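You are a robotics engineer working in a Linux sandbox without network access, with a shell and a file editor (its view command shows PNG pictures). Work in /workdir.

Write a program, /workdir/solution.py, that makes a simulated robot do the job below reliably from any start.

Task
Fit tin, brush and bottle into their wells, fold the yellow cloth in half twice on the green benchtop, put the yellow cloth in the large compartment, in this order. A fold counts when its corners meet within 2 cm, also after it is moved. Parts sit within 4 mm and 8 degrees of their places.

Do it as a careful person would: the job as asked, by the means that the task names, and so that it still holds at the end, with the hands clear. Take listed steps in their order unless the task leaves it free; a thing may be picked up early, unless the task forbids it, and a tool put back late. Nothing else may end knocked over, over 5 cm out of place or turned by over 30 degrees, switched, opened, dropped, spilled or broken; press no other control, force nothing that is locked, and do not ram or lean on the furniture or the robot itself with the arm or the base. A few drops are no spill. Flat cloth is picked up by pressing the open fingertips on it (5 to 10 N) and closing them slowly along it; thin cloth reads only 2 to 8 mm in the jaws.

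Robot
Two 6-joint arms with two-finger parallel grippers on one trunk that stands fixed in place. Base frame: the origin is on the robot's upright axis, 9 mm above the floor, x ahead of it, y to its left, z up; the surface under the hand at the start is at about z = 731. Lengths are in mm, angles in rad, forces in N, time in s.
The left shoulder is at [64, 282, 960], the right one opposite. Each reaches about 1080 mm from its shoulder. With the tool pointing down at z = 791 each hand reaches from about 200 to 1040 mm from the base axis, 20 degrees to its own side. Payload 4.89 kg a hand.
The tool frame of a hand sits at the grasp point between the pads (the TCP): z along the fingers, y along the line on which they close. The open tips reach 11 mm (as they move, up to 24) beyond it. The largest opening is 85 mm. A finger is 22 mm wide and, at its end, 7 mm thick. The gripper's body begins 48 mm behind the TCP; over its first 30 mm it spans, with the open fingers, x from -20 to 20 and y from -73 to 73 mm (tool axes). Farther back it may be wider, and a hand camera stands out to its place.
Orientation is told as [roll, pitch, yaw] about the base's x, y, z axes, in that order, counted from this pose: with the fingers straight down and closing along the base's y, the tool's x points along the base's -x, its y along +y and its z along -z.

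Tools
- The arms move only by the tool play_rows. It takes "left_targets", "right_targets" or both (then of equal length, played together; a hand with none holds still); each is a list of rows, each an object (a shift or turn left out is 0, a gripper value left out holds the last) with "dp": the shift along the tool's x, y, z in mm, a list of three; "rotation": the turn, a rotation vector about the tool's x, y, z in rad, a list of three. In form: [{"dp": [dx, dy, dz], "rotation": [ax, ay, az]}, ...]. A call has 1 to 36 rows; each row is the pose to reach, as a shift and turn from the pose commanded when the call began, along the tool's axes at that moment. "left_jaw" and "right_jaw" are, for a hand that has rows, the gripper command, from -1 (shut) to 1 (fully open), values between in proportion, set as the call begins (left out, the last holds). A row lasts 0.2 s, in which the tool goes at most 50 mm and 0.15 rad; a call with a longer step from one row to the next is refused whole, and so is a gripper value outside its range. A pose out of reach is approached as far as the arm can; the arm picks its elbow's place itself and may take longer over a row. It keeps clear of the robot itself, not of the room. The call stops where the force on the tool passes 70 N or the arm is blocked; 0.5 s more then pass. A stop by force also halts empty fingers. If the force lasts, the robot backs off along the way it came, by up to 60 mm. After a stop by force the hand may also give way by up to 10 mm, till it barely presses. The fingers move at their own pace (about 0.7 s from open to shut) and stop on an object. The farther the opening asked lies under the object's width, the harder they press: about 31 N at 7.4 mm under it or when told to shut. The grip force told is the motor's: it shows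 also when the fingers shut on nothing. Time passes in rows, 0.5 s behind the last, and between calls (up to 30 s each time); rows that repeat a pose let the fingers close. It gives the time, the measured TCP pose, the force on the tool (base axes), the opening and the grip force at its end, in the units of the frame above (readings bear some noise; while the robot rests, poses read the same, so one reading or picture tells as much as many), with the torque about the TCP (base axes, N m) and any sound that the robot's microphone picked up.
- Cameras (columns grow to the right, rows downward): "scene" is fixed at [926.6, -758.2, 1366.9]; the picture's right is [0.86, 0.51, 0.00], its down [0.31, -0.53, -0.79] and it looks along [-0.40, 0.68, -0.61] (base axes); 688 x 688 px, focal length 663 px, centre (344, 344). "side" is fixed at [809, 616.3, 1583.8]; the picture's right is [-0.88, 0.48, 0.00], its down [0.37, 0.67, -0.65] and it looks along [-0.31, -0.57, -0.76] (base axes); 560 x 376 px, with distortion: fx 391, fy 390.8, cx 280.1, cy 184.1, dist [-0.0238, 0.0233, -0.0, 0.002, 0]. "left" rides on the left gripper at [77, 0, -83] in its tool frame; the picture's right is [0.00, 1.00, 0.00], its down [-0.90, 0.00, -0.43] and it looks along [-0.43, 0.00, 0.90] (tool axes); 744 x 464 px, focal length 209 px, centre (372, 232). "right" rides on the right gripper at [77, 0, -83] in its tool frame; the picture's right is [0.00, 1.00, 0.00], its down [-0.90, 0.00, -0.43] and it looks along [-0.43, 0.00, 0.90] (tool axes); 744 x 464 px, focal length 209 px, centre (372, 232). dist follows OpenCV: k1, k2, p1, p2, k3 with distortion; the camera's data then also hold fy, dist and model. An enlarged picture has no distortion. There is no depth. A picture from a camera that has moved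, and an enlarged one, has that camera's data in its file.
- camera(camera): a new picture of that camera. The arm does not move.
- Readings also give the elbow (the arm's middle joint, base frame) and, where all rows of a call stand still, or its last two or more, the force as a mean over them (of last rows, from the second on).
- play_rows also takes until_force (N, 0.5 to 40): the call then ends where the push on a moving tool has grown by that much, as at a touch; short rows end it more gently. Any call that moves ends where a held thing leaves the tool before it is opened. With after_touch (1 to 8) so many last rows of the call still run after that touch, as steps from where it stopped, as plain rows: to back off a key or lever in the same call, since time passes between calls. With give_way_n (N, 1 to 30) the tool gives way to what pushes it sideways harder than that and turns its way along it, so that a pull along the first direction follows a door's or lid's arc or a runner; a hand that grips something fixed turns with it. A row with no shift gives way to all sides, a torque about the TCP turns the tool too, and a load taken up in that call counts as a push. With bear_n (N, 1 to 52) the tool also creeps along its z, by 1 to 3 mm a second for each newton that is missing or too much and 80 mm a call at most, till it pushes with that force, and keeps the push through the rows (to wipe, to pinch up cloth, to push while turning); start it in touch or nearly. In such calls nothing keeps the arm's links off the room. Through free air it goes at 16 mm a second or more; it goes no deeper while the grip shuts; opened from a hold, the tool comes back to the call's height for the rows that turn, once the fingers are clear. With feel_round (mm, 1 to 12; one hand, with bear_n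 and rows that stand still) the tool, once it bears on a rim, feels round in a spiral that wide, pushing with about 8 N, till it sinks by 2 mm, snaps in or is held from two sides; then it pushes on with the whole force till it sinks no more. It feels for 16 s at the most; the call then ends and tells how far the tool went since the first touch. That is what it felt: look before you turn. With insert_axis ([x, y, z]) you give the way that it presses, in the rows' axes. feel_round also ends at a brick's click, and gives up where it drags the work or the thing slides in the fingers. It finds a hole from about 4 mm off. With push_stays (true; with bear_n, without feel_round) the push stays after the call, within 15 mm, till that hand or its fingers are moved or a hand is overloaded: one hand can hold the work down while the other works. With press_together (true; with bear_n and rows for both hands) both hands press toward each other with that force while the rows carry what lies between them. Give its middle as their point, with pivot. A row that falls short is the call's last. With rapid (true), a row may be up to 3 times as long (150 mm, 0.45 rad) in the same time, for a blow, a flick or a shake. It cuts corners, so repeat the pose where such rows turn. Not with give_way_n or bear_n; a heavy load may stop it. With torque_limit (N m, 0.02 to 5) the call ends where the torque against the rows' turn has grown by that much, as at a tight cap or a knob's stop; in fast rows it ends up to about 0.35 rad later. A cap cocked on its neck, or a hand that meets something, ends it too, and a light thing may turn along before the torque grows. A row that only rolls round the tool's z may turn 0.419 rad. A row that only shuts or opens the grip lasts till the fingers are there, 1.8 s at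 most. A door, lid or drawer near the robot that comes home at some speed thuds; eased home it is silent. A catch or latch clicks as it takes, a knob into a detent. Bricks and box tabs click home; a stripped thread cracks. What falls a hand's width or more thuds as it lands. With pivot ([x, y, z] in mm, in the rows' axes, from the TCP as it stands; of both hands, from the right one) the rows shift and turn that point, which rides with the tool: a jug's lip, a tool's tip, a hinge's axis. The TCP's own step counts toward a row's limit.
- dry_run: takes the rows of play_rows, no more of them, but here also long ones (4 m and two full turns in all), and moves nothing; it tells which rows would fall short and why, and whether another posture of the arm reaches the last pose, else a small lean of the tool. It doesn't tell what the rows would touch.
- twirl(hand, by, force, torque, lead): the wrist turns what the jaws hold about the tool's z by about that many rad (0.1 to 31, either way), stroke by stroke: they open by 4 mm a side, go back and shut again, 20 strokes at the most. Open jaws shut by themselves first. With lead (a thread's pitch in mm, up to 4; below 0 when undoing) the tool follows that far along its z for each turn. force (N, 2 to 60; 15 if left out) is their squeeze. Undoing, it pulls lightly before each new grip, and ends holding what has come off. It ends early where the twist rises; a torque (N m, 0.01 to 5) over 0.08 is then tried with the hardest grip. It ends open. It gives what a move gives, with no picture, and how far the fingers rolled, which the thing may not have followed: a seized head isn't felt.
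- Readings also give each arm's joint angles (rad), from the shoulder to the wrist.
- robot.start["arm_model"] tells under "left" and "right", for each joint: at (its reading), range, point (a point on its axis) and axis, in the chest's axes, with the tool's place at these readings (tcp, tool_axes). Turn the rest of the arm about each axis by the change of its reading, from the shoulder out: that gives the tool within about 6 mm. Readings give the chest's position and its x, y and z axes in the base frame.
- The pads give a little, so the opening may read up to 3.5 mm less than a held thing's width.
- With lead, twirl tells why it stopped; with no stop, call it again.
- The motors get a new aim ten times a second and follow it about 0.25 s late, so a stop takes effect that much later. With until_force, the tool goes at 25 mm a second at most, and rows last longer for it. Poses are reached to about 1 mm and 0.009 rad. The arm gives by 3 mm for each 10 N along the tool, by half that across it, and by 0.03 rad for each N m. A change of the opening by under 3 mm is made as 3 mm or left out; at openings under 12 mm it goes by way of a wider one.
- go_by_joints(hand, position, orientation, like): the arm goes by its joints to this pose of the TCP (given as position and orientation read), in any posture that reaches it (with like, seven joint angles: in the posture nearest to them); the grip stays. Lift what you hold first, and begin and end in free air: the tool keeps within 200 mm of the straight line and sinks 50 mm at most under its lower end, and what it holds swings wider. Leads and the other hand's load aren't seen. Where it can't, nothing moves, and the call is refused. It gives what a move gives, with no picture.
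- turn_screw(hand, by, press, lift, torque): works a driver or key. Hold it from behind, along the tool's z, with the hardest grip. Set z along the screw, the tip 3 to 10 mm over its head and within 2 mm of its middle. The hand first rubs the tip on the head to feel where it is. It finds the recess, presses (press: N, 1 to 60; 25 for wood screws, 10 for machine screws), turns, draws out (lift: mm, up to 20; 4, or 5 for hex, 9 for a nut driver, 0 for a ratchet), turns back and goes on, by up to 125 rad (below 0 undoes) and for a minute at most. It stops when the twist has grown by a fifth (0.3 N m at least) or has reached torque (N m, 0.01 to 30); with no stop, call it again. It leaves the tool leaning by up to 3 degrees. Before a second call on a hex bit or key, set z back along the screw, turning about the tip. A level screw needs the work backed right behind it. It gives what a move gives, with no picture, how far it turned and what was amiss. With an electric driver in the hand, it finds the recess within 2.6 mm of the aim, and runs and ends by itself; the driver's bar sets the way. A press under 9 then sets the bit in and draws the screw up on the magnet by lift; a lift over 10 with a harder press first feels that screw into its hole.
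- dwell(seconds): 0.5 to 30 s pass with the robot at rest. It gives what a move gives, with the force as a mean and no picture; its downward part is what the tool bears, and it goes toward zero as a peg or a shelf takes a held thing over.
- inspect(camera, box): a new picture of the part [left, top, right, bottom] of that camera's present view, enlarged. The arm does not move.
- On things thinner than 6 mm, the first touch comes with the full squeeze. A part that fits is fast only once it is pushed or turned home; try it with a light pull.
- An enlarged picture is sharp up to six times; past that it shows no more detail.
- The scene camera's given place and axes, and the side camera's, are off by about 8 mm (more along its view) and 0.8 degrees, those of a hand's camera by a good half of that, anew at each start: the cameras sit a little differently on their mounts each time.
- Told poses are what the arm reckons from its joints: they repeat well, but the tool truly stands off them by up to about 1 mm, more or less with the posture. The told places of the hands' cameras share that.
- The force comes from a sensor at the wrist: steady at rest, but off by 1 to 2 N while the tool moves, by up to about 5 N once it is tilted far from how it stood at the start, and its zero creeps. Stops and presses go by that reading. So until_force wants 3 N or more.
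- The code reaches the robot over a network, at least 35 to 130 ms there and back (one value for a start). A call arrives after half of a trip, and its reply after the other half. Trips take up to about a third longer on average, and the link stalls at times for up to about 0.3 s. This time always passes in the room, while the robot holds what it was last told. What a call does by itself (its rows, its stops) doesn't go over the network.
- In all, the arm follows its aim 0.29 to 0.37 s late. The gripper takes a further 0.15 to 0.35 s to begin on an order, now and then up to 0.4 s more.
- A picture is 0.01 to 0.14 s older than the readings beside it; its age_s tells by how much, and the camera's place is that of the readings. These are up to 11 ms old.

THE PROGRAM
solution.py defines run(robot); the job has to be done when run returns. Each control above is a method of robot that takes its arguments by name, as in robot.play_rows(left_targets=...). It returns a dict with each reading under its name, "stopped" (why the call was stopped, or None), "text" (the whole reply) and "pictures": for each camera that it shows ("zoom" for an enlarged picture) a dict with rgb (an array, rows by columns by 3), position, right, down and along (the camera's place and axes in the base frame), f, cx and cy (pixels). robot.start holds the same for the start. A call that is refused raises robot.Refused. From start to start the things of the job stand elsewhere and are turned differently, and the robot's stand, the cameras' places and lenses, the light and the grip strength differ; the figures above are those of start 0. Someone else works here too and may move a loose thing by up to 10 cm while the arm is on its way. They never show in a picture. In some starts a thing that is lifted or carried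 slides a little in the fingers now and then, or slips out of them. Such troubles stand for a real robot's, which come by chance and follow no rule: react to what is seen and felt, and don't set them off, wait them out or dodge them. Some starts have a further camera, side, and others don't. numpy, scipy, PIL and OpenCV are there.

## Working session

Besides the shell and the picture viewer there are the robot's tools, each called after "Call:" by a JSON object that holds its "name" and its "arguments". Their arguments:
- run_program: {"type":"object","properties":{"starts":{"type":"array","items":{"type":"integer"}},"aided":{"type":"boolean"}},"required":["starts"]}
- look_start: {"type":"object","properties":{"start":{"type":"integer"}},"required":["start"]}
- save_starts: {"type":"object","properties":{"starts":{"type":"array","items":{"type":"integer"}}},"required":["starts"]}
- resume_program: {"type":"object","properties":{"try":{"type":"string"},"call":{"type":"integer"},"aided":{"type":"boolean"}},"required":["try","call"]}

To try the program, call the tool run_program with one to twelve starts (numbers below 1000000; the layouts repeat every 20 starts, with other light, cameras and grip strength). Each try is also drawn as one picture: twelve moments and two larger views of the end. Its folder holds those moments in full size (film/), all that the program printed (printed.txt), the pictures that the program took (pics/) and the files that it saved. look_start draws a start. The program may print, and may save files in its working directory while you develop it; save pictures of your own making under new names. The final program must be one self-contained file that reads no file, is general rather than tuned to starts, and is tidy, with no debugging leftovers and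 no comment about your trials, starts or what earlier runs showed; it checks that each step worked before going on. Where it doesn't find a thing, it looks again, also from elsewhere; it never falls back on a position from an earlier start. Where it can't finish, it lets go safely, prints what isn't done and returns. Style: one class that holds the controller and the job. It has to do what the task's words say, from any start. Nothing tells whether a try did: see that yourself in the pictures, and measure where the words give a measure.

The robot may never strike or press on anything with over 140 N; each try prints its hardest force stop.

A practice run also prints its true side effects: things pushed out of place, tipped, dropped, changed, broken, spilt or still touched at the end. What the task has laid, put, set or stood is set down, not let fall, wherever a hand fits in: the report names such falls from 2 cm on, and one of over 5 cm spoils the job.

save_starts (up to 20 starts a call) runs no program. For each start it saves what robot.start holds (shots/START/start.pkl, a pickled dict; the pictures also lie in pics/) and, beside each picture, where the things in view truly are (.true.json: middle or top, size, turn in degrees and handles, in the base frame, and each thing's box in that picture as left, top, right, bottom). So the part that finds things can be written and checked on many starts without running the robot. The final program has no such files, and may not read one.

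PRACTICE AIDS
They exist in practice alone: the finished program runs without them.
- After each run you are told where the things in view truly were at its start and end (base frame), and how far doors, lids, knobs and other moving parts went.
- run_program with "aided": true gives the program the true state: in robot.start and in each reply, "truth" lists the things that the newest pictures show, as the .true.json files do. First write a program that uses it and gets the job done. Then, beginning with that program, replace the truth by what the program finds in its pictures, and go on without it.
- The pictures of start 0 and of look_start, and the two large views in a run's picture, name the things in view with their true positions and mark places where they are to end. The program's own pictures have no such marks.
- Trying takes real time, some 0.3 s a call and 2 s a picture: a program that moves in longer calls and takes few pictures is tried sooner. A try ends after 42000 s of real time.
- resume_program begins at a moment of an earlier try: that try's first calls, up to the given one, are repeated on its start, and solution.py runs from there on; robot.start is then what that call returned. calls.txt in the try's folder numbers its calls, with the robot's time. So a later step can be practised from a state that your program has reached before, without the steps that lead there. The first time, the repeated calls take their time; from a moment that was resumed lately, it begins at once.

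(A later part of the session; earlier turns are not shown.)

Call:
{"name": "run_program", "arguments": {"starts": [420,421,423,424,425,426,427,428,429,430,434,438]}}

```text
start 420: the program ran to its end; ended at 846 s after 337 calls; force stops 0; side effects: none; picture: runs/122_start420/film.png
truly, at the start (base frame, mm): red balm tin middle [557.0, 405.0, 743.0], turned 30.0 degrees; boot brush middle [581.0, 296.0, 745.0], turned 75.0 degrees; small oil bottle middle [532.0, 163.0, 764.0], turned -27.0 degrees; yellow cloth middle [764.0, 230.0, 752.0], its own corners [[713.0, 371.0, 736.0], [737.0, 219.0, 731.0], [889.0, 146.0, 731.0], [675.0, 188.0, 731.0]], 28% lying open; green benchtop top [816.0, -4.0, 731.0], turned -86.0 degrees; large compartment top [644.0, -351.0, 735.0], turned -86.0 degrees; black care box middle [684.0, -348.0, 746.0], turned -86.0 degrees
truly, at the end (base frame, mm): red balm tin middle [783.0, -274.0, 761.0], turned -87.0 degrees; boot brush middle [787.0, -353.0, 763.0], turned -86.0 degrees; small oil bottle middle [792.0, -422.0, 782.0], turned -153.0 degrees; yellow cloth middle [640.0, -351.0, 739.0], its own corners [[560.0, -283.0, 737.0], [562.0, -280.0, 739.0], [560.0, -281.0, 740.0], [562.0, -288.0, 751.0]], 26% lying open; green benchtop top [816.0, -4.0, 731.0], turned -86.0 degrees; large compartment top [644.0, -351.0, 735.0], turned -86.0 degrees

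start 421: the program ran to its end; ended at 649 s after 240 calls; force stops 0; side effects: none; picture: runs/122_start421/film.png
truly, at the start (base frame, mm): red balm tin middle [582.0, 324.0, 751.0], turned -137.0 degrees; boot brush middle [585.0, -10.0, 752.0], turned 22.0 degrees; small oil bottle middle [558.0, 186.0, 771.0], turned -73.0 degrees; yellow cloth middle [742.0, 256.0, 756.0], its own corners [[762.0, 377.0, 739.0], [712.0, 272.0, 739.0], [797.0, 130.0, 739.0], [655.0, 283.0, 739.0]], 29% lying open; green benchtop top [836.0, -50.0, 738.0], turned -84.0 degrees; large compartment top [674.0, -403.0, 742.0], turned -84.0 degrees; black care box middle [714.0, -399.0, 753.0], turned -84.0 degrees
truly, at the end (base frame, mm): red balm tin middle [810.0, -320.0, 769.0], turned 123.0 degrees; boot brush middle [818.0, -400.0, 770.0], turned -84.0 degrees; small oil bottle middle [824.0, -468.0, 789.0], turned 161.0 degrees; yellow cloth middle [668.0, -403.0, 747.0], its own corners [[586.0, -340.0, 745.0], [585.0, -342.0, 744.0], [581.0, -340.0, 754.0], [585.0, -338.0, 755.0]], 26% lying open; green benchtop top [836.0, -50.0, 738.0], turned -84.0 degrees; large compartment top [674.0, -403.0, 742.0], turned -84.0 degrees

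start 423: the program ran to its end; ended at 997 s after 399 calls; force stops 0; side effects: none; picture: runs/122_start423/film.png
truly, at the start (base frame, mm): red balm tin middle [546.0, 24.0, 762.0], turned 173.0 degrees; boot brush middle [417.0, 266.0, 764.0], turned 143.0 degrees; small oil bottle middle [392.0, 361.0, 783.0], turned -53.0 degrees; yellow cloth middle [626.0, 223.0, 769.0], its own corners [[606.0, 377.0, 754.0], [635.0, 222.0, 751.0], [730.0, 125.0, 751.0], [541.0, 222.0, 753.0]], 29% lying open; green benchtop top [684.0, -5.0, 750.0], turned -85.0 degrees; large compartment top [521.0, -357.0, 754.0], turned -85.0 degrees; black care box middle [561.0, -353.0, 765.0], turned -85.0 degrees
truly, at the end (base frame, mm): red balm tin middle [657.0, -277.0, 780.0], turned 59.0 degrees; boot brush middle [665.0, -356.0, 782.0], turned 96.0 degrees; small oil bottle middle [672.0, -425.0, 801.0], turned 107.0 degrees; yellow cloth middle [522.0, -359.0, 759.0], its own corners [[441.0, -291.0, 761.0], [443.0, -291.0, 756.0], [440.0, -292.0, 755.0], [448.0, -299.0, 763.0]], 25% lying open; green benchtop top [684.0, -5.0, 750.0], turned -85.0 degrees; large compartment top [522.0, -357.0, 754.0], turned -85.0 degrees

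start 424: the program ran to its end; ended at 1153 s after 482 calls; force stops 0; side effects: none; picture: runs/122_start424/film.png
truly, at the start (base frame, mm): red balm tin middle [556.0, 440.0, 747.0], turned -161.0 degrees; boot brush middle [556.0, 287.0, 749.0], turned -55.0 degrees; small oil bottle middle [489.0, 173.0, 768.0], turned 25.0 degrees; yellow cloth middle [721.0, 323.0, 760.0], its own corners [[708.0, 441.0, 735.0], [710.0, 316.0, 735.0], [813.0, 251.0, 739.0], [683.0, 329.0, 739.0]], 18% lying open; green benchtop top [815.0, 97.0, 735.0], turned -83.0 degrees; large compartment top [663.0, -260.0, 739.0], turned -83.0 degrees; black care box middle [703.0, -255.0, 750.0], turned -83.0 degrees
truly, at the end (base frame, mm): red balm tin middle [796.0, -174.0, 765.0], turned -98.0 degrees; boot brush middle [807.0, -254.0, 767.0], turned 97.0 degrees; small oil bottle middle [816.0, -323.0, 786.0], turned -132.0 degrees; yellow cloth middle [663.0, -258.0, 743.0], its own corners [[579.0, -192.0, 744.0], [582.0, -191.0, 749.0], [587.0, -186.0, 747.0], [584.0, -190.0, 751.0]], 26% lying open; green benchtop top [815.0, 97.0, 735.0], turned -83.0 degrees; large compartment top [663.0, -260.0, 739.0], turned -83.0 degrees

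start 425: the program ran to its end; ended at 843 s after 334 calls; force stops 0; side effects: none; picture: runs/122_start425/film.png
truly, at the start (base frame, mm): red balm tin middle [408.0, 463.0, 745.0], turned -81.0 degrees; boot brush middle [518.0, 260.0, 746.0], turned 65.0 degrees; small oil bottle middle [447.0, 398.0, 765.0], turned -127.0 degrees; yellow cloth middle [661.0, 397.0, 750.0], its own corners [[655.0, 551.0, 733.0], [651.0, 394.0, 733.0], [760.0, 289.0, 733.0], [572.0, 398.0, 737.0]], 31% lying open; green benchtop top [769.0, 146.0, 732.0], turned -78.0 degrees; large compartment top [650.0, -222.0, 736.0], turned -78.0 degrees; black care box middle [689.0, -214.0, 747.0], turned -78.0 degrees
truly, at the end (base frame, mm): red balm tin middle [774.0, -126.0, 763.0], turned 165.0 degrees; boot brush middle [792.0, -204.0, 764.0], turned -78.0 degrees; small oil bottle middle [807.0, -271.0, 783.0], turned 110.0 degrees; yellow cloth middle [641.0, -226.0, 740.0], its own corners [[552.0, -172.0, 743.0], [549.0, -174.0, 740.0], [550.0, -174.0, 748.0], [551.0, -170.0, 744.0]], 26% lying open; green benchtop top [769.0, 146.0, 732.0], turned -78.0 degrees; large compartment top [650.0, -222.0, 736.0], turned -78.0 degrees

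start 426: the program ran to its end; ended at 4244 s after 1703 calls; force stops 0; side effects: none; picture: runs/122_start426/film.png
truly, at the start (base frame, mm): red balm tin middle [578.0, 584.0, 743.0], turned 2.0 degrees; boot brush middle [542.0, 415.0, 745.0], turned -42.0 degrees; small oil bottle middle [530.0, 292.0, 764.0], turned -160.0 degrees; yellow cloth middle [712.0, 398.0, 749.0], its own corners [[642.0, 492.0, 732.0], [693.0, 392.0, 732.0], [860.0, 345.0, 732.0], [628.0, 363.0, 732.0]], 30% lying open; green benchtop top [827.0, 205.0, 731.0], turned -77.0 degrees; large compartment top [712.0, -166.0, 735.0], turned -77.0 degrees
truly, at the end (base frame, mm): red balm tin middle [838.0, -67.0, 761.0], turned 70.0 degrees; boot brush middle [854.0, -144.0, 763.0], turned -77.0 degrees; small oil bottle middle [869.0, -212.0, 782.0], turned 75.0 degrees; yellow cloth middle [719.0, -164.0, 742.0], its own corners [[639.0, -103.0, 754.0], [639.0, -99.0, 753.0], [629.0, -107.0, 740.0], [658.0, -121.0, 737.0]], 25% lying open; green benchtop top [827.0, 205.0, 731.0], turned -77.0 degrees; large compartment top [712.0, -166.0, 735.0], turned -77.0 degrees

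start 427: the program ran to its end; ended at 735 s after 273 calls; force stops 0; side effects: none; picture: runs/122_start427/film.png
truly, at the start (base frame, mm): red balm tin middle [418.0, 394.0, 745.0], turned -27.0 degrees; boot brush middle [400.0, 174.0, 746.0], turned -174.0 degrees; small oil bottle middle [362.0, 95.0, 765.0], turned -62.0 degrees; yellow cloth middle [579.0, 266.0, 754.0], its own corners [[534.0, 379.0, 734.0], [537.0, 259.0, 733.0], [706.0, 198.0, 733.0], [491.0, 245.0, 734.0]], 28% lying open; green benchtop top [666.0, 54.0, 732.0], turned -81.0 degrees; large compartment top [526.0, -307.0, 736.0], turned -81.0 degrees; black care box middle [565.0, -301.0, 747.0], turned -81.0 degrees
truly, at the end (base frame, mm): red balm tin middle [656.0, -216.0, 763.0], turned -165.0 degrees; boot brush middle [669.0, -296.0, 764.0], turned 99.0 degrees; small oil bottle middle [679.0, -365.0, 783.0], turned 170.0 degrees; yellow cloth middle [524.0, -311.0, 741.0], its own corners [[440.0, -246.0, 738.0], [441.0, -249.0, 745.0], [441.0, -242.0, 742.0], [442.0, -249.0, 741.0]], 25% lying open; green benchtop top [666.0, 54.0, 732.0], turned -81.0 degrees; large compartment top [526.0, -307.0, 736.0], turned -81.0 degrees

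start 428: the program ran to its end; ended at 918 s after 346 calls; force stops 0; side effects: none; picture: runs/122_start428/film.png
truly, at the start (base frame, mm): red balm tin middle [549.0, 269.0, 748.0], turned 10.0 degrees; boot brush middle [524.0, 158.0, 750.0], turned -5.0 degrees; small oil bottle middle [576.0, -37.0, 769.0], turned -52.0 degrees; yellow cloth middle [734.0, 53.0, 755.0], its own corners [[790.0, 193.0, 737.0], [728.0, 49.0, 737.0], [802.0, -89.0, 737.0], [638.0, 93.0, 737.0]], 32% lying open; green benchtop top [739.0, -168.0, 736.0], turned -102.0 degrees; large compartment top [479.0, -455.0, 740.0], turned -102.0 degrees; black care box middle [518.0, -463.0, 751.0], turned -102.0 degrees
truly, at the end (base frame, mm): red balm tin middle [633.0, -418.0, 766.0], turned -144.0 degrees; boot brush middle [616.0, -497.0, 768.0], turned -102.0 degrees; small oil bottle middle [602.0, -564.0, 787.0], turned -179.0 degrees; yellow cloth middle [475.0, -455.0, 744.0], its own corners [[420.0, -370.0, 744.0], [417.0, -368.0, 741.0], [418.0, -369.0, 757.0], [420.0, -364.0, 753.0]], 26% lying open; green benchtop top [739.0, -168.0, 736.0], turned -102.0 degrees; large compartment top [479.0, -455.0, 740.0], turned -102.0 degrees; black care box middle [518.0, -463.0, 751.0], turned -102.0 degrees

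start 429: the program ran to its end; ended at 888 s after 328 calls; force stops 0; side effects: none; picture: runs/122_start429/film.png
truly, at the start (base frame, mm): red balm tin middle [490.0, 304.0, 749.0], turned -18.0 degrees; boot brush middle [509.0, 182.0, 751.0], turned -135.0 degrees; small oil bottle middle [426.0, -58.0, 770.0], turned -17.0 degrees; yellow cloth middle [691.0, 160.0, 757.0], its own corners [[706.0, 282.0, 738.0], [651.0, 163.0, 743.0], [747.0, 20.0, 738.0], [602.0, 196.0, 738.0]], 30% lying open; green benchtop top [727.0, -160.0, 737.0], turned -95.0 degrees; large compartment top [501.0, -474.0, 741.0], turned -95.0 degrees; black care box middle [541.0, -478.0, 752.0], turned -95.0 degrees
truly, at the end (base frame, mm): red balm tin middle [655.0, -422.0, 767.0], turned -165.0 degrees; boot brush middle [645.0, -499.0, 769.0], turned 83.0 degrees; small oil bottle middle [635.0, -567.0, 788.0], turned -142.0 degrees; yellow cloth middle [504.0, -474.0, 746.0], its own corners [[442.0, -386.0, 749.0], [444.0, -398.0, 758.0], [437.0, -389.0, 742.0], [439.0, -391.0, 749.0]], 26% lying open; green benchtop top [727.0, -160.0, 737.0], turned -95.0 degrees; large compartment top [505.0, -470.0, 741.0], turned -97.0 degrees; black care box middle [544.0, -475.0, 752.0], turned -97.0 degrees

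start 430: the program ran to its end; ended at 1269 s after 480 calls; force stops 0; side effects: none; picture: runs/122_start430/film.png
truly, at the start (base frame, mm): red balm tin middle [568.0, 313.0, 757.0], turned -148.0 degrees; boot brush middle [477.0, 149.0, 758.0], turned -110.0 degrees; small oil bottle middle [481.0, -33.0, 777.0], turned -100.0 degrees; yellow cloth middle [687.0, 252.0, 764.0], its own corners [[662.0, 369.0, 745.0], [666.0, 253.0, 745.0], [794.0, 146.0, 745.0], [590.0, 246.0, 745.0]], 29% lying open; green benchtop top [740.0, -72.0, 744.0], turned -92.0 degrees; large compartment top [536.0, -401.0, 748.0], turned -92.0 degrees; black care box middle [576.0, -402.0, 759.0], turned -92.0 degrees
truly, at the end (base frame, mm): red balm tin middle [688.0, -334.0, 775.0], turned 87.0 degrees; boot brush middle [684.0, -414.0, 776.0], turned 86.0 degrees; small oil bottle middle [679.0, -484.0, 795.0], turned 138.0 degrees; yellow cloth middle [540.0, -395.0, 754.0], its own corners [[468.0, -315.0, 761.0], [468.0, -321.0, 752.0], [467.0, -320.0, 751.0], [468.0, -321.0, 760.0]], 26% lying open; green benchtop top [740.0, -72.0, 744.0], turned -92.0 degrees; large compartment top [541.0, -394.0, 748.0], turned -93.0 degrees

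start 434: the program ran to its end; ended at 844 s after 322 calls; force stops 0; side effects: none; picture: runs/122_start434/film.png
truly, at the start (base frame, mm): red balm tin middle [672.0, 276.0, 762.0], turned 129.0 degrees; boot brush middle [533.0, 233.0, 764.0], turned 138.0 degrees; small oil bottle middle [486.0, -105.0, 783.0], turned 115.0 degrees; yellow cloth middle [725.0, 6.0, 773.0], its own corners [[736.0, 123.0, 751.0], [721.0, 1.0, 751.0], [783.0, -85.0, 760.0], [666.0, 45.0, 751.0]], 23% lying open; green benchtop top [748.0, -240.0, 750.0], turned -100.0 degrees; large compartment top [497.0, -535.0, 754.0], turned -100.0 degrees; black care box middle [536.0, -542.0, 765.0], turned -100.0 degrees
truly, at the end (base frame, mm): red balm tin middle [649.0, -494.0, 780.0], turned 14.0 degrees; boot brush middle [636.0, -572.0, 782.0], turned 80.0 degrees; small oil bottle middle [624.0, -640.0, 801.0], turned -7.0 degrees; yellow cloth middle [488.0, -536.0, 758.0], its own corners [[425.0, -454.0, 762.0], [423.0, -455.0, 761.0], [425.0, -454.0, 772.0], [431.0, -450.0, 766.0]], 26% lying open; green benchtop top [748.0, -240.0, 750.0], turned -100.0 degrees; large compartment top [497.0, -535.0, 754.0], turned -100.0 degrees; black care box middle [536.0, -542.0, 765.0], turned -100.0 degrees

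start 438: the program ran to its end; ended at 1442 s after 518 calls; force stops 0; side effects: none; picture: runs/122_start438/film.png
truly, at the start (base frame, mm): red balm tin middle [509.0, 326.0, 759.0], turned 32.0 degrees; boot brush middle [447.0, 66.0, 760.0], turned -43.0 degrees; small oil bottle middle [443.0, 196.0, 779.0], turned 77.0 degrees; yellow cloth middle [712.0, 58.0, 766.0], its own corners [[769.0, 191.0, 756.0], [702.0, 45.0, 747.0], [758.0, -41.0, 779.0], [667.0, 89.0, 747.0]], 20% lying open; green benchtop top [704.0, -174.0, 746.0], turned -97.0 degrees; large compartment top [471.0, -483.0, 750.0], turned -97.0 degrees; black care box middle [511.0, -488.0, 761.0], turned -97.0 degrees
truly, at the end (base frame, mm): red balm tin middle [621.0, -434.0, 777.0], turned -115.0 degrees; boot brush middle [612.0, -512.0, 778.0], turned -97.0 degrees; small oil bottle middle [603.0, -581.0, 797.0], turned -69.0 degrees; yellow cloth middle [465.0, -480.0, 755.0], its own corners [[397.0, -397.0, 751.0], [398.0, -397.0, 753.0], [400.0, -396.0, 756.0], [399.0, -402.0, 763.0]], 26% lying open; green benchtop top [704.0, -174.0, 746.0], turned -97.0 degrees; large compartment top [471.0, -484.0, 750.0], turned -97.0 degrees; black care box middle [511.0, -488.0, 761.0], turned -97.0 degrees
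```

```bash
cd /workdir && cmp core.py solution.py && echo same; wc solution.py; ls; ls -d tries/12[12]* runs/12[12]* 2>/dev/null
```

```text
same
 1534  9666 84812 solution.py
__pycache__
a1.py
a10.py
a11.py
a12.py
a13.py
a14.py
a15.py
a16.py
a17.py
a18.py
a19.py
a2.py
a20.py
a21.py
a22.py
a23.py
a24.py
a25.py
a26.py
a27.py
a28.py
a28b.py
a29.py
a3.py
a30.py
a31.py
a32.py
a33.py
a34.py
a35.py
a4.py
a5.py
a6.py
a7.py
a8.py
a9.py
b1.py
b2.py
b3.pk
b3.py
b4.py
b5.py
b6.py
b7.py
b8.py
b9.py
build.sh
c1.py
c2.py
c3.py
c4.py
c5.py
core.py
crop.py
d1.py
d2.py
d3.py
dev.py
e1.py
e2.py
e3.py
e4.py
e5.py
e6.py
e7.py
ed.py
exp
geo.py
kin.py
lg.sh
looks.sh
mk.sh
mont.py
names.py
pics
rep.sh
runs
scan.pk
scan.py
scan2.py
scan3.py
scan4.py
sh.sh
shots
solution.py
sp.sh
src
src_old_047
src_old_053
src_old_060
src_old_079
src_old_100
src_old_102
src_old_104
src_old_109
src_old_110
src_old_113
src_old_119
src_old_121
start0
t1.py
u.py
util.py
view
runs/121_start402
runs/121_start411
runs/122_start420
runs/122_start421
runs/122_start423
runs/122_start424
runs/122_start425
runs/122_start426
runs/122_start427
runs/122_start428
runs/122_start429
runs/122_start430
runs/122_start434
runs/122_start438
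```

```bash
cd /workdir && ls runs/122_start426 | head -20; ls runs/122_start426/film | head -30; cat runs/122_start426/printed.txt | tail -30; cat e3.py; cat rep.sh; cat u.py
```

```text
calls.txt
film
film.png
pics
printed.txt
solution.py
00_0s.png
01_94s.png
02_187s.png
03_398s.png
04_771s.png
05_1063s.png
06_1459s.png
07_1804s.png
08_2462s.png
09_3356s.png
10_3720s.png
11_4244s.png
# usage: e3.py dir z bx by turn boxx boxy from to
from u import *
import pickle
d=sys.argv[1]; z,bx,by,turn,cx,cy,lo,hi=map(float,sys.argv[2:10])
s=newjob(z); a=np.radians(turn+90); s.box=vec(*(vec(cx,cy)+143*heading(a)),a); s.bench=placed(rectangle((337,602)),vec(bx,by,a)); s.stage=vec(0,0,a)
F=sorted(glob.glob(f'runs/{d}/pics/*.png'),key=lambda f:int(os.path.basename(f).split('_')[0])); T=[]
num=lambda f:int(os.path.basename(f).split('_')[0])
mid=None
for f0,f in zip(F,F[1:]):
    if 'zoom' in f and 'zoom' not in f0 and num(f)==num(f0)+1 and lo<=num(f)<=hi:
        v=pic(s,f,'left'); o=s.spot_cloth(v,share=0.2)
        if o is None: continue
        c,stray=s.cloth_corners(o); S=norm(c-np.roll(c,1,0)); bl=[-depth_inside(o,x) for x in c]
        mid=o.mean(0)
        t=tile(s,v,mid,220,2.2,z+3,[(x,(0,0,255),0) for x in o[::3]],'%d s%.0f'%(num(f),stray))
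        cv2.putText(t,' '.join('%d'%x for x in S),(2,196),0,.38,(255,255,255),1); T.append(t)
sheet(T,8,'view/m.jpg'); print(len(T))
for d in runs/$1_start*; do echo "== $d  sees: $(grep -c SEE $d/log.txt) $(grep END $d/log.txt | cut -c1-22)"; grep -E "ABOVE|REL (judged)|JUDGE|LOST|Trace|Error|REOPEN" $d/log.txt | sed -e 's/base.*//' -e 's/ABOVE \(.\)[a-z]* [0-9]* curl/A\1/' -e 's/ in -*[0-9]*$//' -e 's/REL judged//' | cut -c1-100 | tr '\n' '|' | sed -e 's/|JUDGE/ J/g' -e 's/|A/ A/g' | tr '|' '\n'; done
# helpers for runs without the harness
import json, glob, sys, os, numpy as np, cv2
from core import *
from a16 import tile, sheet
np.set_printoptions(precision=2, suppress=True, linewidth=200)
class R:
    start = {}
    class Refused(Exception): pass
def newjob(z):
    s = BootCareJob(R); s.bench_z = z; return s
def pic(s, f, hand):
    j = json.load(open(f[:-4] + '.json')); rgb = cv2.imread(f)[:, :, ::-1]
    told = dict(position=vec(*j['position']), axes=np.array([j['right'], j['down'], j['along']], float).T)
    return s.calibrated(dict(hand=hand, told=told, f=j['f'], image=s.balanced(rgb), rgb=rgb, centre=vec(j['cx'], j['cy']) - .5))
def replay_cal(s, hand, files):
    it = iter(files); s.travel = lambda *a, **k: None; s.vantage = lambda *a, **k: None; s.arm_bearing = lambda *a: 0
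    s.look_at_insert = lambda h: pic(s, next(it), h); s.search = lambda *a: s.box; s.look = lambda *a: None; s.measure_box = lambda: None
    return s.calibrate(hand)
```

```bash
cd /workdir && sed -n 1,420p solution.py
```

```text
"""Packs a boot-care box: tin, brush and bottle go into their wells, then the yellow cloth is
spread, folded in half twice and laid into the large compartment.

Lengths are in mm, angles in rad. A hand's pose is [x, y, z, yaw, lean_x, lean_y]: the fingers
point down, leaning toward the horizontal vector `lean` by its length. A place on the bench is
[x, y, angle].
"""
import cv2
import numpy as np
from scipy import ndimage
from scipy.optimize import least_squares
from scipy.spatial.transform import Rotation

HANDS = ("left", "right")
SIDE = {"left": 1.0, "right": -1.0}
OTHER = {"left": "right", "right": "left"}
OPEN = 85.0
BENCH_AREA = ((700.0, 0.0), (450.0, 900.0))  # middle and half size of the area in which things are looked for

# The box, measured from the middle of its insert: first toward the insert's outer long side,
# then along the insert toward the tin's well.
INSERT_HALF = (40.0, 103.0)
INSERT_HEIGHT, FLOOR_HEIGHT = 28.0, 4.0
BOX_MIDDLE, BOX_HALF = (-103.0, 0.0), (146.0, 106.0)
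COMPARTMENT_MIDDLE, COMPARTMENT_HALF = (-143.0, 0.0), 102.0
WELL_DEPTH = 10.0

# half: half length and half width of the outline seen from above, which lies at `outline_z`;
# width: across the jaws; tips: height of the fingertips over the part's foot while it is held.
PARTS = {
    "tin": dict(half=(28.0, 28.0), outline_z=21.5, height=25.0, width=56.0, tips=13.5,
                well=68.0, well_half=(29.0, 29.0)),
    "brush": dict(half=(40.0, 17.0), outline_z=22.0, height=28.0, width=34.0, tips=13.0,
                  well=-12.0, well_half=(18.0, 41.0)),
    "bottle": dict(half=(10.0, 10.0), outline_z=61.5, height=66.0, width=30.0, tips=18.0,
                   well=-81.0, well_half=(16.0, 16.0)),
}
# The same for parts that have fallen over, with the quarter turns that set them upright.
FALLEN = {
    "tin": dict(outline_z=23.0, height=25.0, width=56.0, tips=6.0, turns=2),
    "brush": dict(outline_z=32.0, height=34.0, width=80.0, tips=6.0, turns=1),
    "bottle": dict(outline_z=22.0, height=30.0, width=30.0, tips=6.0, turns=1),
}
CARRYING_HEIGHT = 18.0

HEAP_HEIGHT = 85.0
CLOTH_SIDE = 305.0
LAYING_LEAN = 0.7
RIDGE_INSET = 14.0  # how far from its ends the midline is pinched
HALVED = ((-157, -20), (157, -20), (157, 140), (-157, 140))  # the halved cloth, seen from between the fingertips
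FACE_GRIP = (33.0, -24.0)  # where it is gripped for the second fold, seen from its near open corner
LANDING_SHIFT = {"left": (-5.0, 0.0), "right": (3.0, 0.0)}  # from the grips' mirror images: ahead and aside
TWO_LAYERS = 2.15  # the jaws stay wider than this on two layers of cloth
MOST_CURL = 12.0  # a far corner that curls more may be tucked under by the first fold
MOST_SHORTFALL = 12.3  # how far a layer may end from the rim near corners that are to meet
STOWING_INSET = 8.0  # how far from its closed corner the folded cloth is pinched
PATIENCE = 4800.0  # the folding is not begun afresh after so many seconds
BENCH_LEEWAY = 2.5  # the checks on the bench are milder by this than the last one, in the box

# What a fold leaves: the lengths of its sides, their tolerance, and the places where corners are to meet.
ONCE_FOLDED = dict(sides=(318, 157, 318, 157), tolerance=11, meeting=[2, 3])
TWICE_FOLDED = dict(sides=(156, 156, 151, 156), tolerance=23, meeting=[2])

# The hands' way as the hanging cloth is laid out: share of the way, height, and share of their turn.
# The lower hem slides from its first touch on, which sweeps its corners outward.
SPREADING_WAY = ((0.02, 312, 0), (0.17, 288, 0), (0.31, 260, 0.05), (0.48, 215, 0.15), (0.7, 135, 0.5), (0.91, 40, 0.9), (1, 15, 1))

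# The midline's way to its place as the hanging halves are laid down: aside, height and lean.
LAYING_WAY = ((300, 165, 0.55), (200, 115, 0.6), (60, 45, 0.7), (0, 15, 0.7))

# The left jaws' way, seen from the halved cloth's near open corner: ahead, aside, height, lean and opening;
# then the right hand's shift ahead and aside, and its height. It raises the cloth over the lower finger.
SCOOPING_WAY = ((2, -66, 45, 0.7, 66, 0, 0, 15), (10, -66, 29, 0.85, 66, 15, 27, 86), (64, -66, 32, 1.0, 66, 15, 27, 86),
                (52, -66, 32, 1.0, 30, 15, 27, 86), (48, -52, 32, 1.0, 30, 10, 15, 65), (43, -26, 30, 1.0, 14, 4, 0, 42))

# The fingertips' way around the second crease: ahead and up in lengths of the flap, the left hand's
# lean, the right hand's roll, and its lean.
FOLDING_ARC = ((-0.8, 0.36, 0.65, 0.45, 0.95), (-0.4, 0.74, 0.2, 1.1, 1.2), (0.0, 0.95, -0.15, 1.7, 1.2),
               (0.45, 0.8, -0.55, 2.3, 1.1), (0.8, 0.41, -0.7, 2.6, 0.85), (0.93, 0.21, -0.7, 2.6, 0.8),
               (1.0, 0.13, -0.7, 2.6, 0.8))

# The closed corner's way around the compartment's middle: ahead, aside, height and turn. The cloth
# trails along the near wall and is then swung square.
STOWING_WAY = ((-115, 220, 70, -2.0), (-75, 110, 100, -1.55), (-45, -20, 110, -1.4), (10, -40, 90, -1.05),
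               (52, -53, 45, -0.8), (73, -69, 14, -0.8))


def vec(*values):
    return np.array(values, float)


def norm(v):
    return np.linalg.norm(v, axis=-1)


def unit(v):
    return np.asarray(v, float) / np.maximum(norm(v), 1e-9)[..., None]


def heading(angle):
    return vec(np.cos(angle), np.sin(angle))


def bearing(v):
    return np.arctan2(v[1], v[0])


def wrap(angle, period=2 * np.pi):
    return (angle + period / 2) % period - period / 2


def turned(points, angle):
    return np.asarray(points, float) @ np.array([heading(angle), heading(angle + np.pi / 2)])


def placed(points, place):
    return turned(points, place[2]) + place[:2]


def rectangle(half):
    return np.array([(-1, -1), (1, -1), (1, 1), (-1, 1)]) * np.asarray(half, float)


def pose(xy, z, yaw=0.0, lean=(0.0, 0.0)):
    return vec(xy[0], xy[1], z, yaw, lean[0], lean[1])


def at_height(q, z):
    return pose(q, z, q[3], q[4:])


def drawn_back(q, distance):
    """The pose moved against the direction in which its fingers point."""
    return q - np.append(distance * tool_axes(q)[:, 2], np.zeros(3))


def tool_axes(q):
    turn = Rotation.from_rotvec([q[5], -q[4], 0]) * Rotation.from_rotvec([0, 0, q[3]])
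    return turn.as_matrix() @ np.diag([-1.0, 1.0, -1.0])


def tip_length(opening):
    """How far the fingertips reach beyond the grasp point at this opening."""
    return np.interp(opening, [0, 20, 40, 60, 85], [23.8, 24.1, 22.3, 18.8, 10.8])


def contour(points):
    return np.ascontiguousarray(points, np.float32)


def extent(points):
    """The middle, the short side and the long side of the smallest rectangle around the points."""
    corners = np.float64(cv2.boxPoints(cv2.minAreaRect(contour(points))))
    return corners.mean(axis=0), *sorted((corners[1] - corners[0], corners[2] - corners[1]), key=norm)


def area_around(points, margin):
    return (points.max(axis=0) + points.min(axis=0)) / 2, np.ptp(points, axis=0) / 2 + margin


def resampled(polygon, step):
    """Evenly spaced points along a closed polygon, counter-clockwise."""
    if cv2.contourArea(contour(polygon), oriented=True) < 0:
        polygon = polygon[::-1]
    ring = np.vstack([polygon, polygon[:1]])
    along = np.append(0, np.cumsum(norm(np.diff(ring, axis=0))))
    marks = np.arange(0, along[-1] - step / 2, step)
    return np.column_stack([np.interp(marks, along, coordinate) for coordinate in ring.T])


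def depth_inside(polygon, point):
    """Distance of a point from a polygon's rim, negative outside."""
    return cv2.pointPolygonTest(contour(polygon), (float(point[0]), float(point[1])), True)


class BootCareJob:
    """The controller and the job. A step that cannot be finished raises RuntimeError."""

    def __init__(self, robot):
        self.robot = robot
        self.reading = robot.start
        self.asked = dict.fromkeys(HANDS, OPEN)
        self.mount = {hand: np.zeros(6) for hand in HANDS}
        self.bench_z = 740.0
        self.bench = None
        self.box = None
        self.places = {}
        self.seated = []
        self.heap = None
        self.stage = None
        self.ridge = None
        self.let_go_at = [vec(0, 0)]
        self.stowed = False

    # ------------------------------------------------------------------ arms

    def where(self, hand):
        """The measured pose; its yaw is counted along the wrist's own range of turn."""
        turn = Rotation.from_euler("xyz", self.reading[hand + "_orientation"]).as_matrix()
        lean = unit(-turn[:2, 2]) * np.arccos(np.clip(turn[2, 2], -1, 1))
        ahead = Rotation.from_rotvec([-lean[1], lean[0], 0]).apply(turn[:, 0])
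        joints = self.reading[hand + "_joint angles"]
        rough = SIDE[hand] * (joints[6] - joints[0])
        position = self.reading[hand + "_position"]
        return pose(position, position[2], rough + wrap(bearing(ahead) - rough), lean)

    def opening(self, hand):
        return self.reading[hand + "_width"]

    def arm_base(self, hand):
        return vec(*self.robot.start["arm_model"][hand]["point"][0][:2])

    def arm_bearing(self, hand, xy):
        """The direction in which the arm stretches when its wrist stands over xy."""
        away = xy[:2] - self.arm_base(hand)
        return bearing(away) + SIDE[hand] * np.arcsin(134 / max(norm(away), 135))

    def spare_reach(self, hand, q):
        """How much farther the arm could stretch or fold at this pose."""
        along = tool_axes(q)[:, 2]
        wrist = q[:3] - 242 * along
        angle = self.arm_bearing(hand, wrist)
        wrist = wrist - 100 * unit(np.cross([*heading(angle + np.pi / 2), 0], -along))
        out = (wrist[:2] - self.arm_base(hand)) @ heading(angle)
        stretch = np.hypot(out, wrist[2] - 960)
        return min(805 - stretch, stretch - 220, out - 80)

    def handier(self, xy):
        return max(HANDS, key=lambda hand: self.spare_reach(hand, self.tip_pose(xy, 0, 0)))

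    def easy_yaw(self, hand, xy, yaw, period=np.pi):
        """Of the yaws that equal `yaw` up to `period`, the one that twists the wrist least."""
        straight = self.arm_bearing(hand, xy)
        return straight + wrap(yaw - straight, period)

    def rows_for(self, hand, path):
        start, rows, turn = self.where(hand), [], np.zeros(3)
        axes = tool_axes(start)
        for q in path:
            short = Rotation.from_matrix(axes.T @ tool_axes(q)).as_rotvec()
            turn = min(short, short - 2 * np.pi * unit(short), key=lambda way: norm(way - turn))
            rows.append(dict(dp=(axes.T @ (q[:3] - start[:3])).tolist(), rotation=turn.tolist()))
        return rows

    def play(self, paths, jaws=None, **options):
        """Plays lists of poses, one pose a row; tells whether all of them ran."""
        self.asked.update(jaws or {})
        for first in range(0, max(max(map(len, paths.values())) - 1, 1), 35):
            call = {hand + "_targets": self.rows_for(hand, path[first:first + 36]) for hand, path in paths.items()}
            for hand, opening in (jaws or {}).items():
                call[hand + "_jaw"] = float(np.clip(2 * opening / OPEN - 1, -1, 1))
            try:
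                self.reading = self.robot.play_rows(**call, **options)
            except self.robot.Refused:  # the arm fell short of the rows before these
                return False
            if self.reading["stopped"]:
                return False
        return True

    def paths_through(self, goals, step, turn_step):
        """For each hand the poses, at most `step` apart, that lead through its goals in step with the other."""
        ways = np.array([np.vstack([self.where(hand), goal]) for hand, goal in goals.items()]).swapaxes(0, 1)
        rows = []
        for start, end in zip(ways, ways[1:]):
            change = end - start
            turn = abs(change[:, 3]) + norm(change[:, 4:])
            count = int(np.ceil(max(norm(change[:, :3]).max() / step, turn.max() / turn_step, 1)))
            rows += [start + change * (i + 1) / count for i in range(count)]
        return {hand: [row[i] for row in rows] for i, hand in enumerate(goals)}

    def move(self, goals, step=40.0, jaws=None, rest=0, **options):
        paths = self.paths_through(goals, step, 0.4 if options.get("rapid") else 0.13)
        return self.play({hand: path + path[-1:] * rest for hand, path in paths.items()}, jaws, **options)

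    def can_move(self, goals):
        """Whether the arms get through these poses without meeting a limit or each other."""
        paths = self.paths_through(goals, 120, 0.4)
        reply = self.robot.dry_run(**{hand + "_targets": self.rows_for(hand, path[:36]) for hand, path in paths.items()})
        return "fall short" not in reply["text"]

    def fingertips(self, hand):
        return drawn_back(self.where(hand), -tip_length(0))[:3] - [0, 0, self.bench_z]

    def tip_pose(self, xy, height, yaw, lean=(0.0, 0.0)):
        """The pose at which the shut fingertips are at xy, `height` over the bench."""
        return drawn_back(pose(xy, self.bench_z + height, yaw, lean), tip_length(0))

    def reaching(self, hand, xy, height, yaw, lean=(0.0, 0.0), across=None):
        """A tip pose that leans as far as the arm needs to get there, if given only along `across`."""
        outward = unit(xy - self.arm_base(hand))
        if across is not None:
            outward = across * np.sign(across @ outward)
        straight = self.arm_bearing(hand, xy)
        yaw = straight + np.clip(yaw - straight, -2.8, 2.8)
        for more in np.arange(0, 1.0 if across is None else 0.35, 0.02):
            q = self.tip_pose(xy, height, yaw, lean + more * outward)
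            if self.spare_reach(hand, q) > 15:
                break
        return q

    def settle(self, hand, goal):
        """Goes to a pose and corrects what is left of the error."""
        for _ in range(3):
            free = self.move({hand: goal}, step=20, rest=1, until_force=8)
            error = self.where(hand) - goal
            if not free or (norm(error[:2]) < 0.35 and abs(error[3:]).max() < 0.007):
                break

    def grip(self, jaws, rows=5, **options):
        return self.play({hand: [self.where(hand)] * rows for hand in jaws}, jaws, **options)

    def touch_down(self, hand, lowest, force=4.0, step=4.0):
        """Lowers the hand until it touches something; tells whether it did."""
        return not self.move({hand: at_height(self.where(hand), lowest)}, step, until_force=force)

    def rise(self, hand, height, step=40.0):
        here = self.where(hand)
        if here[2] < self.bench_z + height - 3:
            return self.move({hand: at_height(here, self.bench_z + height)}, step)
        return True

    def rest_pose(self, hand):
        outward = SIDE[hand] * 0.7
        xy = self.arm_base(hand) + 450 * heading(outward)
        return pose(xy, self.bench_z + 280, self.arm_bearing(hand, xy))

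    def way_to(self, hand, goal):
        """Poses that lead an empty hand to a goal over everything that stands on the bench."""
        here, safe = self.where(hand), self.bench_z + 130
        if norm(goal[:2] - here[:2]) < 12:
            return [here, here, goal]
        return [at_height(here, max(here[2], safe)), at_height(goal, max(goal[2], safe)), goal]

    def withdraw(self, *hands):
        ways = {hand: self.way_to(hand, self.rest_pose(hand)) for hand in hands
                if norm((self.where(hand) - self.rest_pose(hand))[:3]) > 30 and not self.has_cloth(hand)}
        if ways:
            self.move(ways, step=48)

    def travel(self, hand, goal, opening=None, rest=0):
        """Takes an empty hand to a pose, once the other arm has withdrawn to its side."""
        self.withdraw(OTHER[hand])
        jaws = None if opening is None else {hand: opening}
        return self.move({hand: self.way_to(hand, goal)}, step=48, jaws=jaws, rest=rest)

    # --------------------------------------------------------------- cameras

    @staticmethod
    def remounted(view, mount):
        """The view with its camera shifted and turned by `mount`, in the camera's own axes."""
        return dict(view, position=view["position"] + view["axes"] @ mount[:3],
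                    axes=view["axes"] @ Rotation.from_rotvec(mount[3:]).as_matrix())

    def calibrated(self, view):
        return self.remounted(dict(view, **view["told"]), self.mount[view["hand"]])

    @staticmethod
    def project(view, xy, z):
        points = np.concatenate([xy, np.broadcast_to(z, xy.shape[:-1])[..., None]], -1)
        seen = (points - view["position"]) @ view["axes"]
        return view["centre"] + view["f"] * seen[..., :2] / np.maximum(seen[..., 2:], 1.0)

    @staticmethod
    def on_plane(view, pixels, z):
        rays = (pixels - view["centre"]) / view["f"] @ view["axes"][:, :2].T + view["axes"][:, 2]
        drop = np.asarray(z - view["position"][2])[..., None]
        return view["position"][:2] + rays[..., :2] * drop / rays[..., 2:]

    @staticmethod
    def balanced(rgb):
        """The picture scaled so that the bench, its greenest large area, reads (1, 1, 1)."""
        image = cv2.GaussianBlur(np.float32(rgb), (0, 0), 0.7) + 6
        colours = cv2.resize(image, None, fx=0.2, fy=0.2, interpolation=cv2.INTER_AREA).reshape(-1, 3)
        colours = colours[colours[:, 1] > 0.45 * np.percentile(colours[:, 1], 85)]
        tint = np.log(colours[:, ::2] / colours[:, 1:2])
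        bench = tint[:, 0] <= np.percentile(tint[:, 0], 15)
        for _ in range(3):
            distance = norm(tint - np.median(tint[bench], axis=0))
            bench = distance <= max(0.05, np.percentile(distance, 2))
        return image / np.median(colours[bench], axis=0)

    def look(self, hand, area=None, z=None):
        """A picture from a hand's camera, enlarged to the points `area` at height z if given."""
        if area is None:
            picture = self.robot.camera(camera=hand)["pictures"][hand]
        else:
            whole, here = self.robot.start["pictures"][hand], self.where(hand)
            size = vec(*whole["rgb"].shape[1::-1])
            axes = tool_axes(here)
            camera = dict(position=here[:3] + axes @ vec(77, 0, -83), f=whole["f"], centre=size / 2,
                          axes=axes @ np.array([[0, -0.902, -0.432], [1, 0, 0], [0, -0.432, 0.902]]))
            pixels = self.project(self.remounted(camera, self.mount[hand]), area, z)
            low = np.clip(pixels.min(axis=0) - 3, 0, size - 40)
            high = np.clip(pixels.max(axis=0) + 3, low + 40, size)
            picture = self.robot.inspect(camera=hand, box=[int(v) for v in (*low, *high)])["pictures"]["zoom"]
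        told = dict(position=vec(*picture["position"]),
                    axes=np.array([picture["right"], picture["down"], picture["along"]], float).T)
        return self.calibrated(dict(hand=hand, told=told, f=picture["f"], image=self.balanced(picture["rgb"]),
                                    centre=vec(picture["cx"], picture["cy"]) - 0.5))

    def vantage(self, hand, xy, height, yaw=None, spare=25.0):
        """A pose whose camera looks at xy from `height` over the bench, or from as near as it gets."""
        yaw = self.arm_bearing(hand, xy) if yaw is None else yaw
        ahead, homeward = heading(yaw), unit(self.arm_base(hand) + vec(450, 0) - xy)
        for shortfall in np.arange(0, 900, 10):
            eye = xy + shortfall * homeward
            q = pose(eye, self.bench_z + height, yaw, ahead * 0.9 * np.arctan2((xy - eye) @ ahead, height))
            q[:3] -= tool_axes(q) @ vec(77, 0, -83)
            if self.spare_reach(hand, q) > spare:
                break
        return q

    def plan_view(self, view, middle, half, z, cell):
        """The picture laid onto a level plane: its colours, and the point that each cell stands for."""
        xs, ys = (np.arange(m - h, m + h + cell / 2, cell) for m, h in zip(middle, np.broadcast_to(half, 2)))
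        points = np.dstack(np.meshgrid(xs, ys, indexing="ij"))
        pixels = np.float32(self.project(view, points, z))
        blur = 0.4 * cell * view["f"] / norm(view["position"] - [*middle, z])
        image = cv2.GaussianBlur(view["image"], (0, 0), blur) if blur > 0.6 else view["image"]
        colours = cv2.remap(image, pixels[..., 0], pixels[..., 1], cv2.INTER_LINEAR, borderValue=(0.01,) * 3)
```

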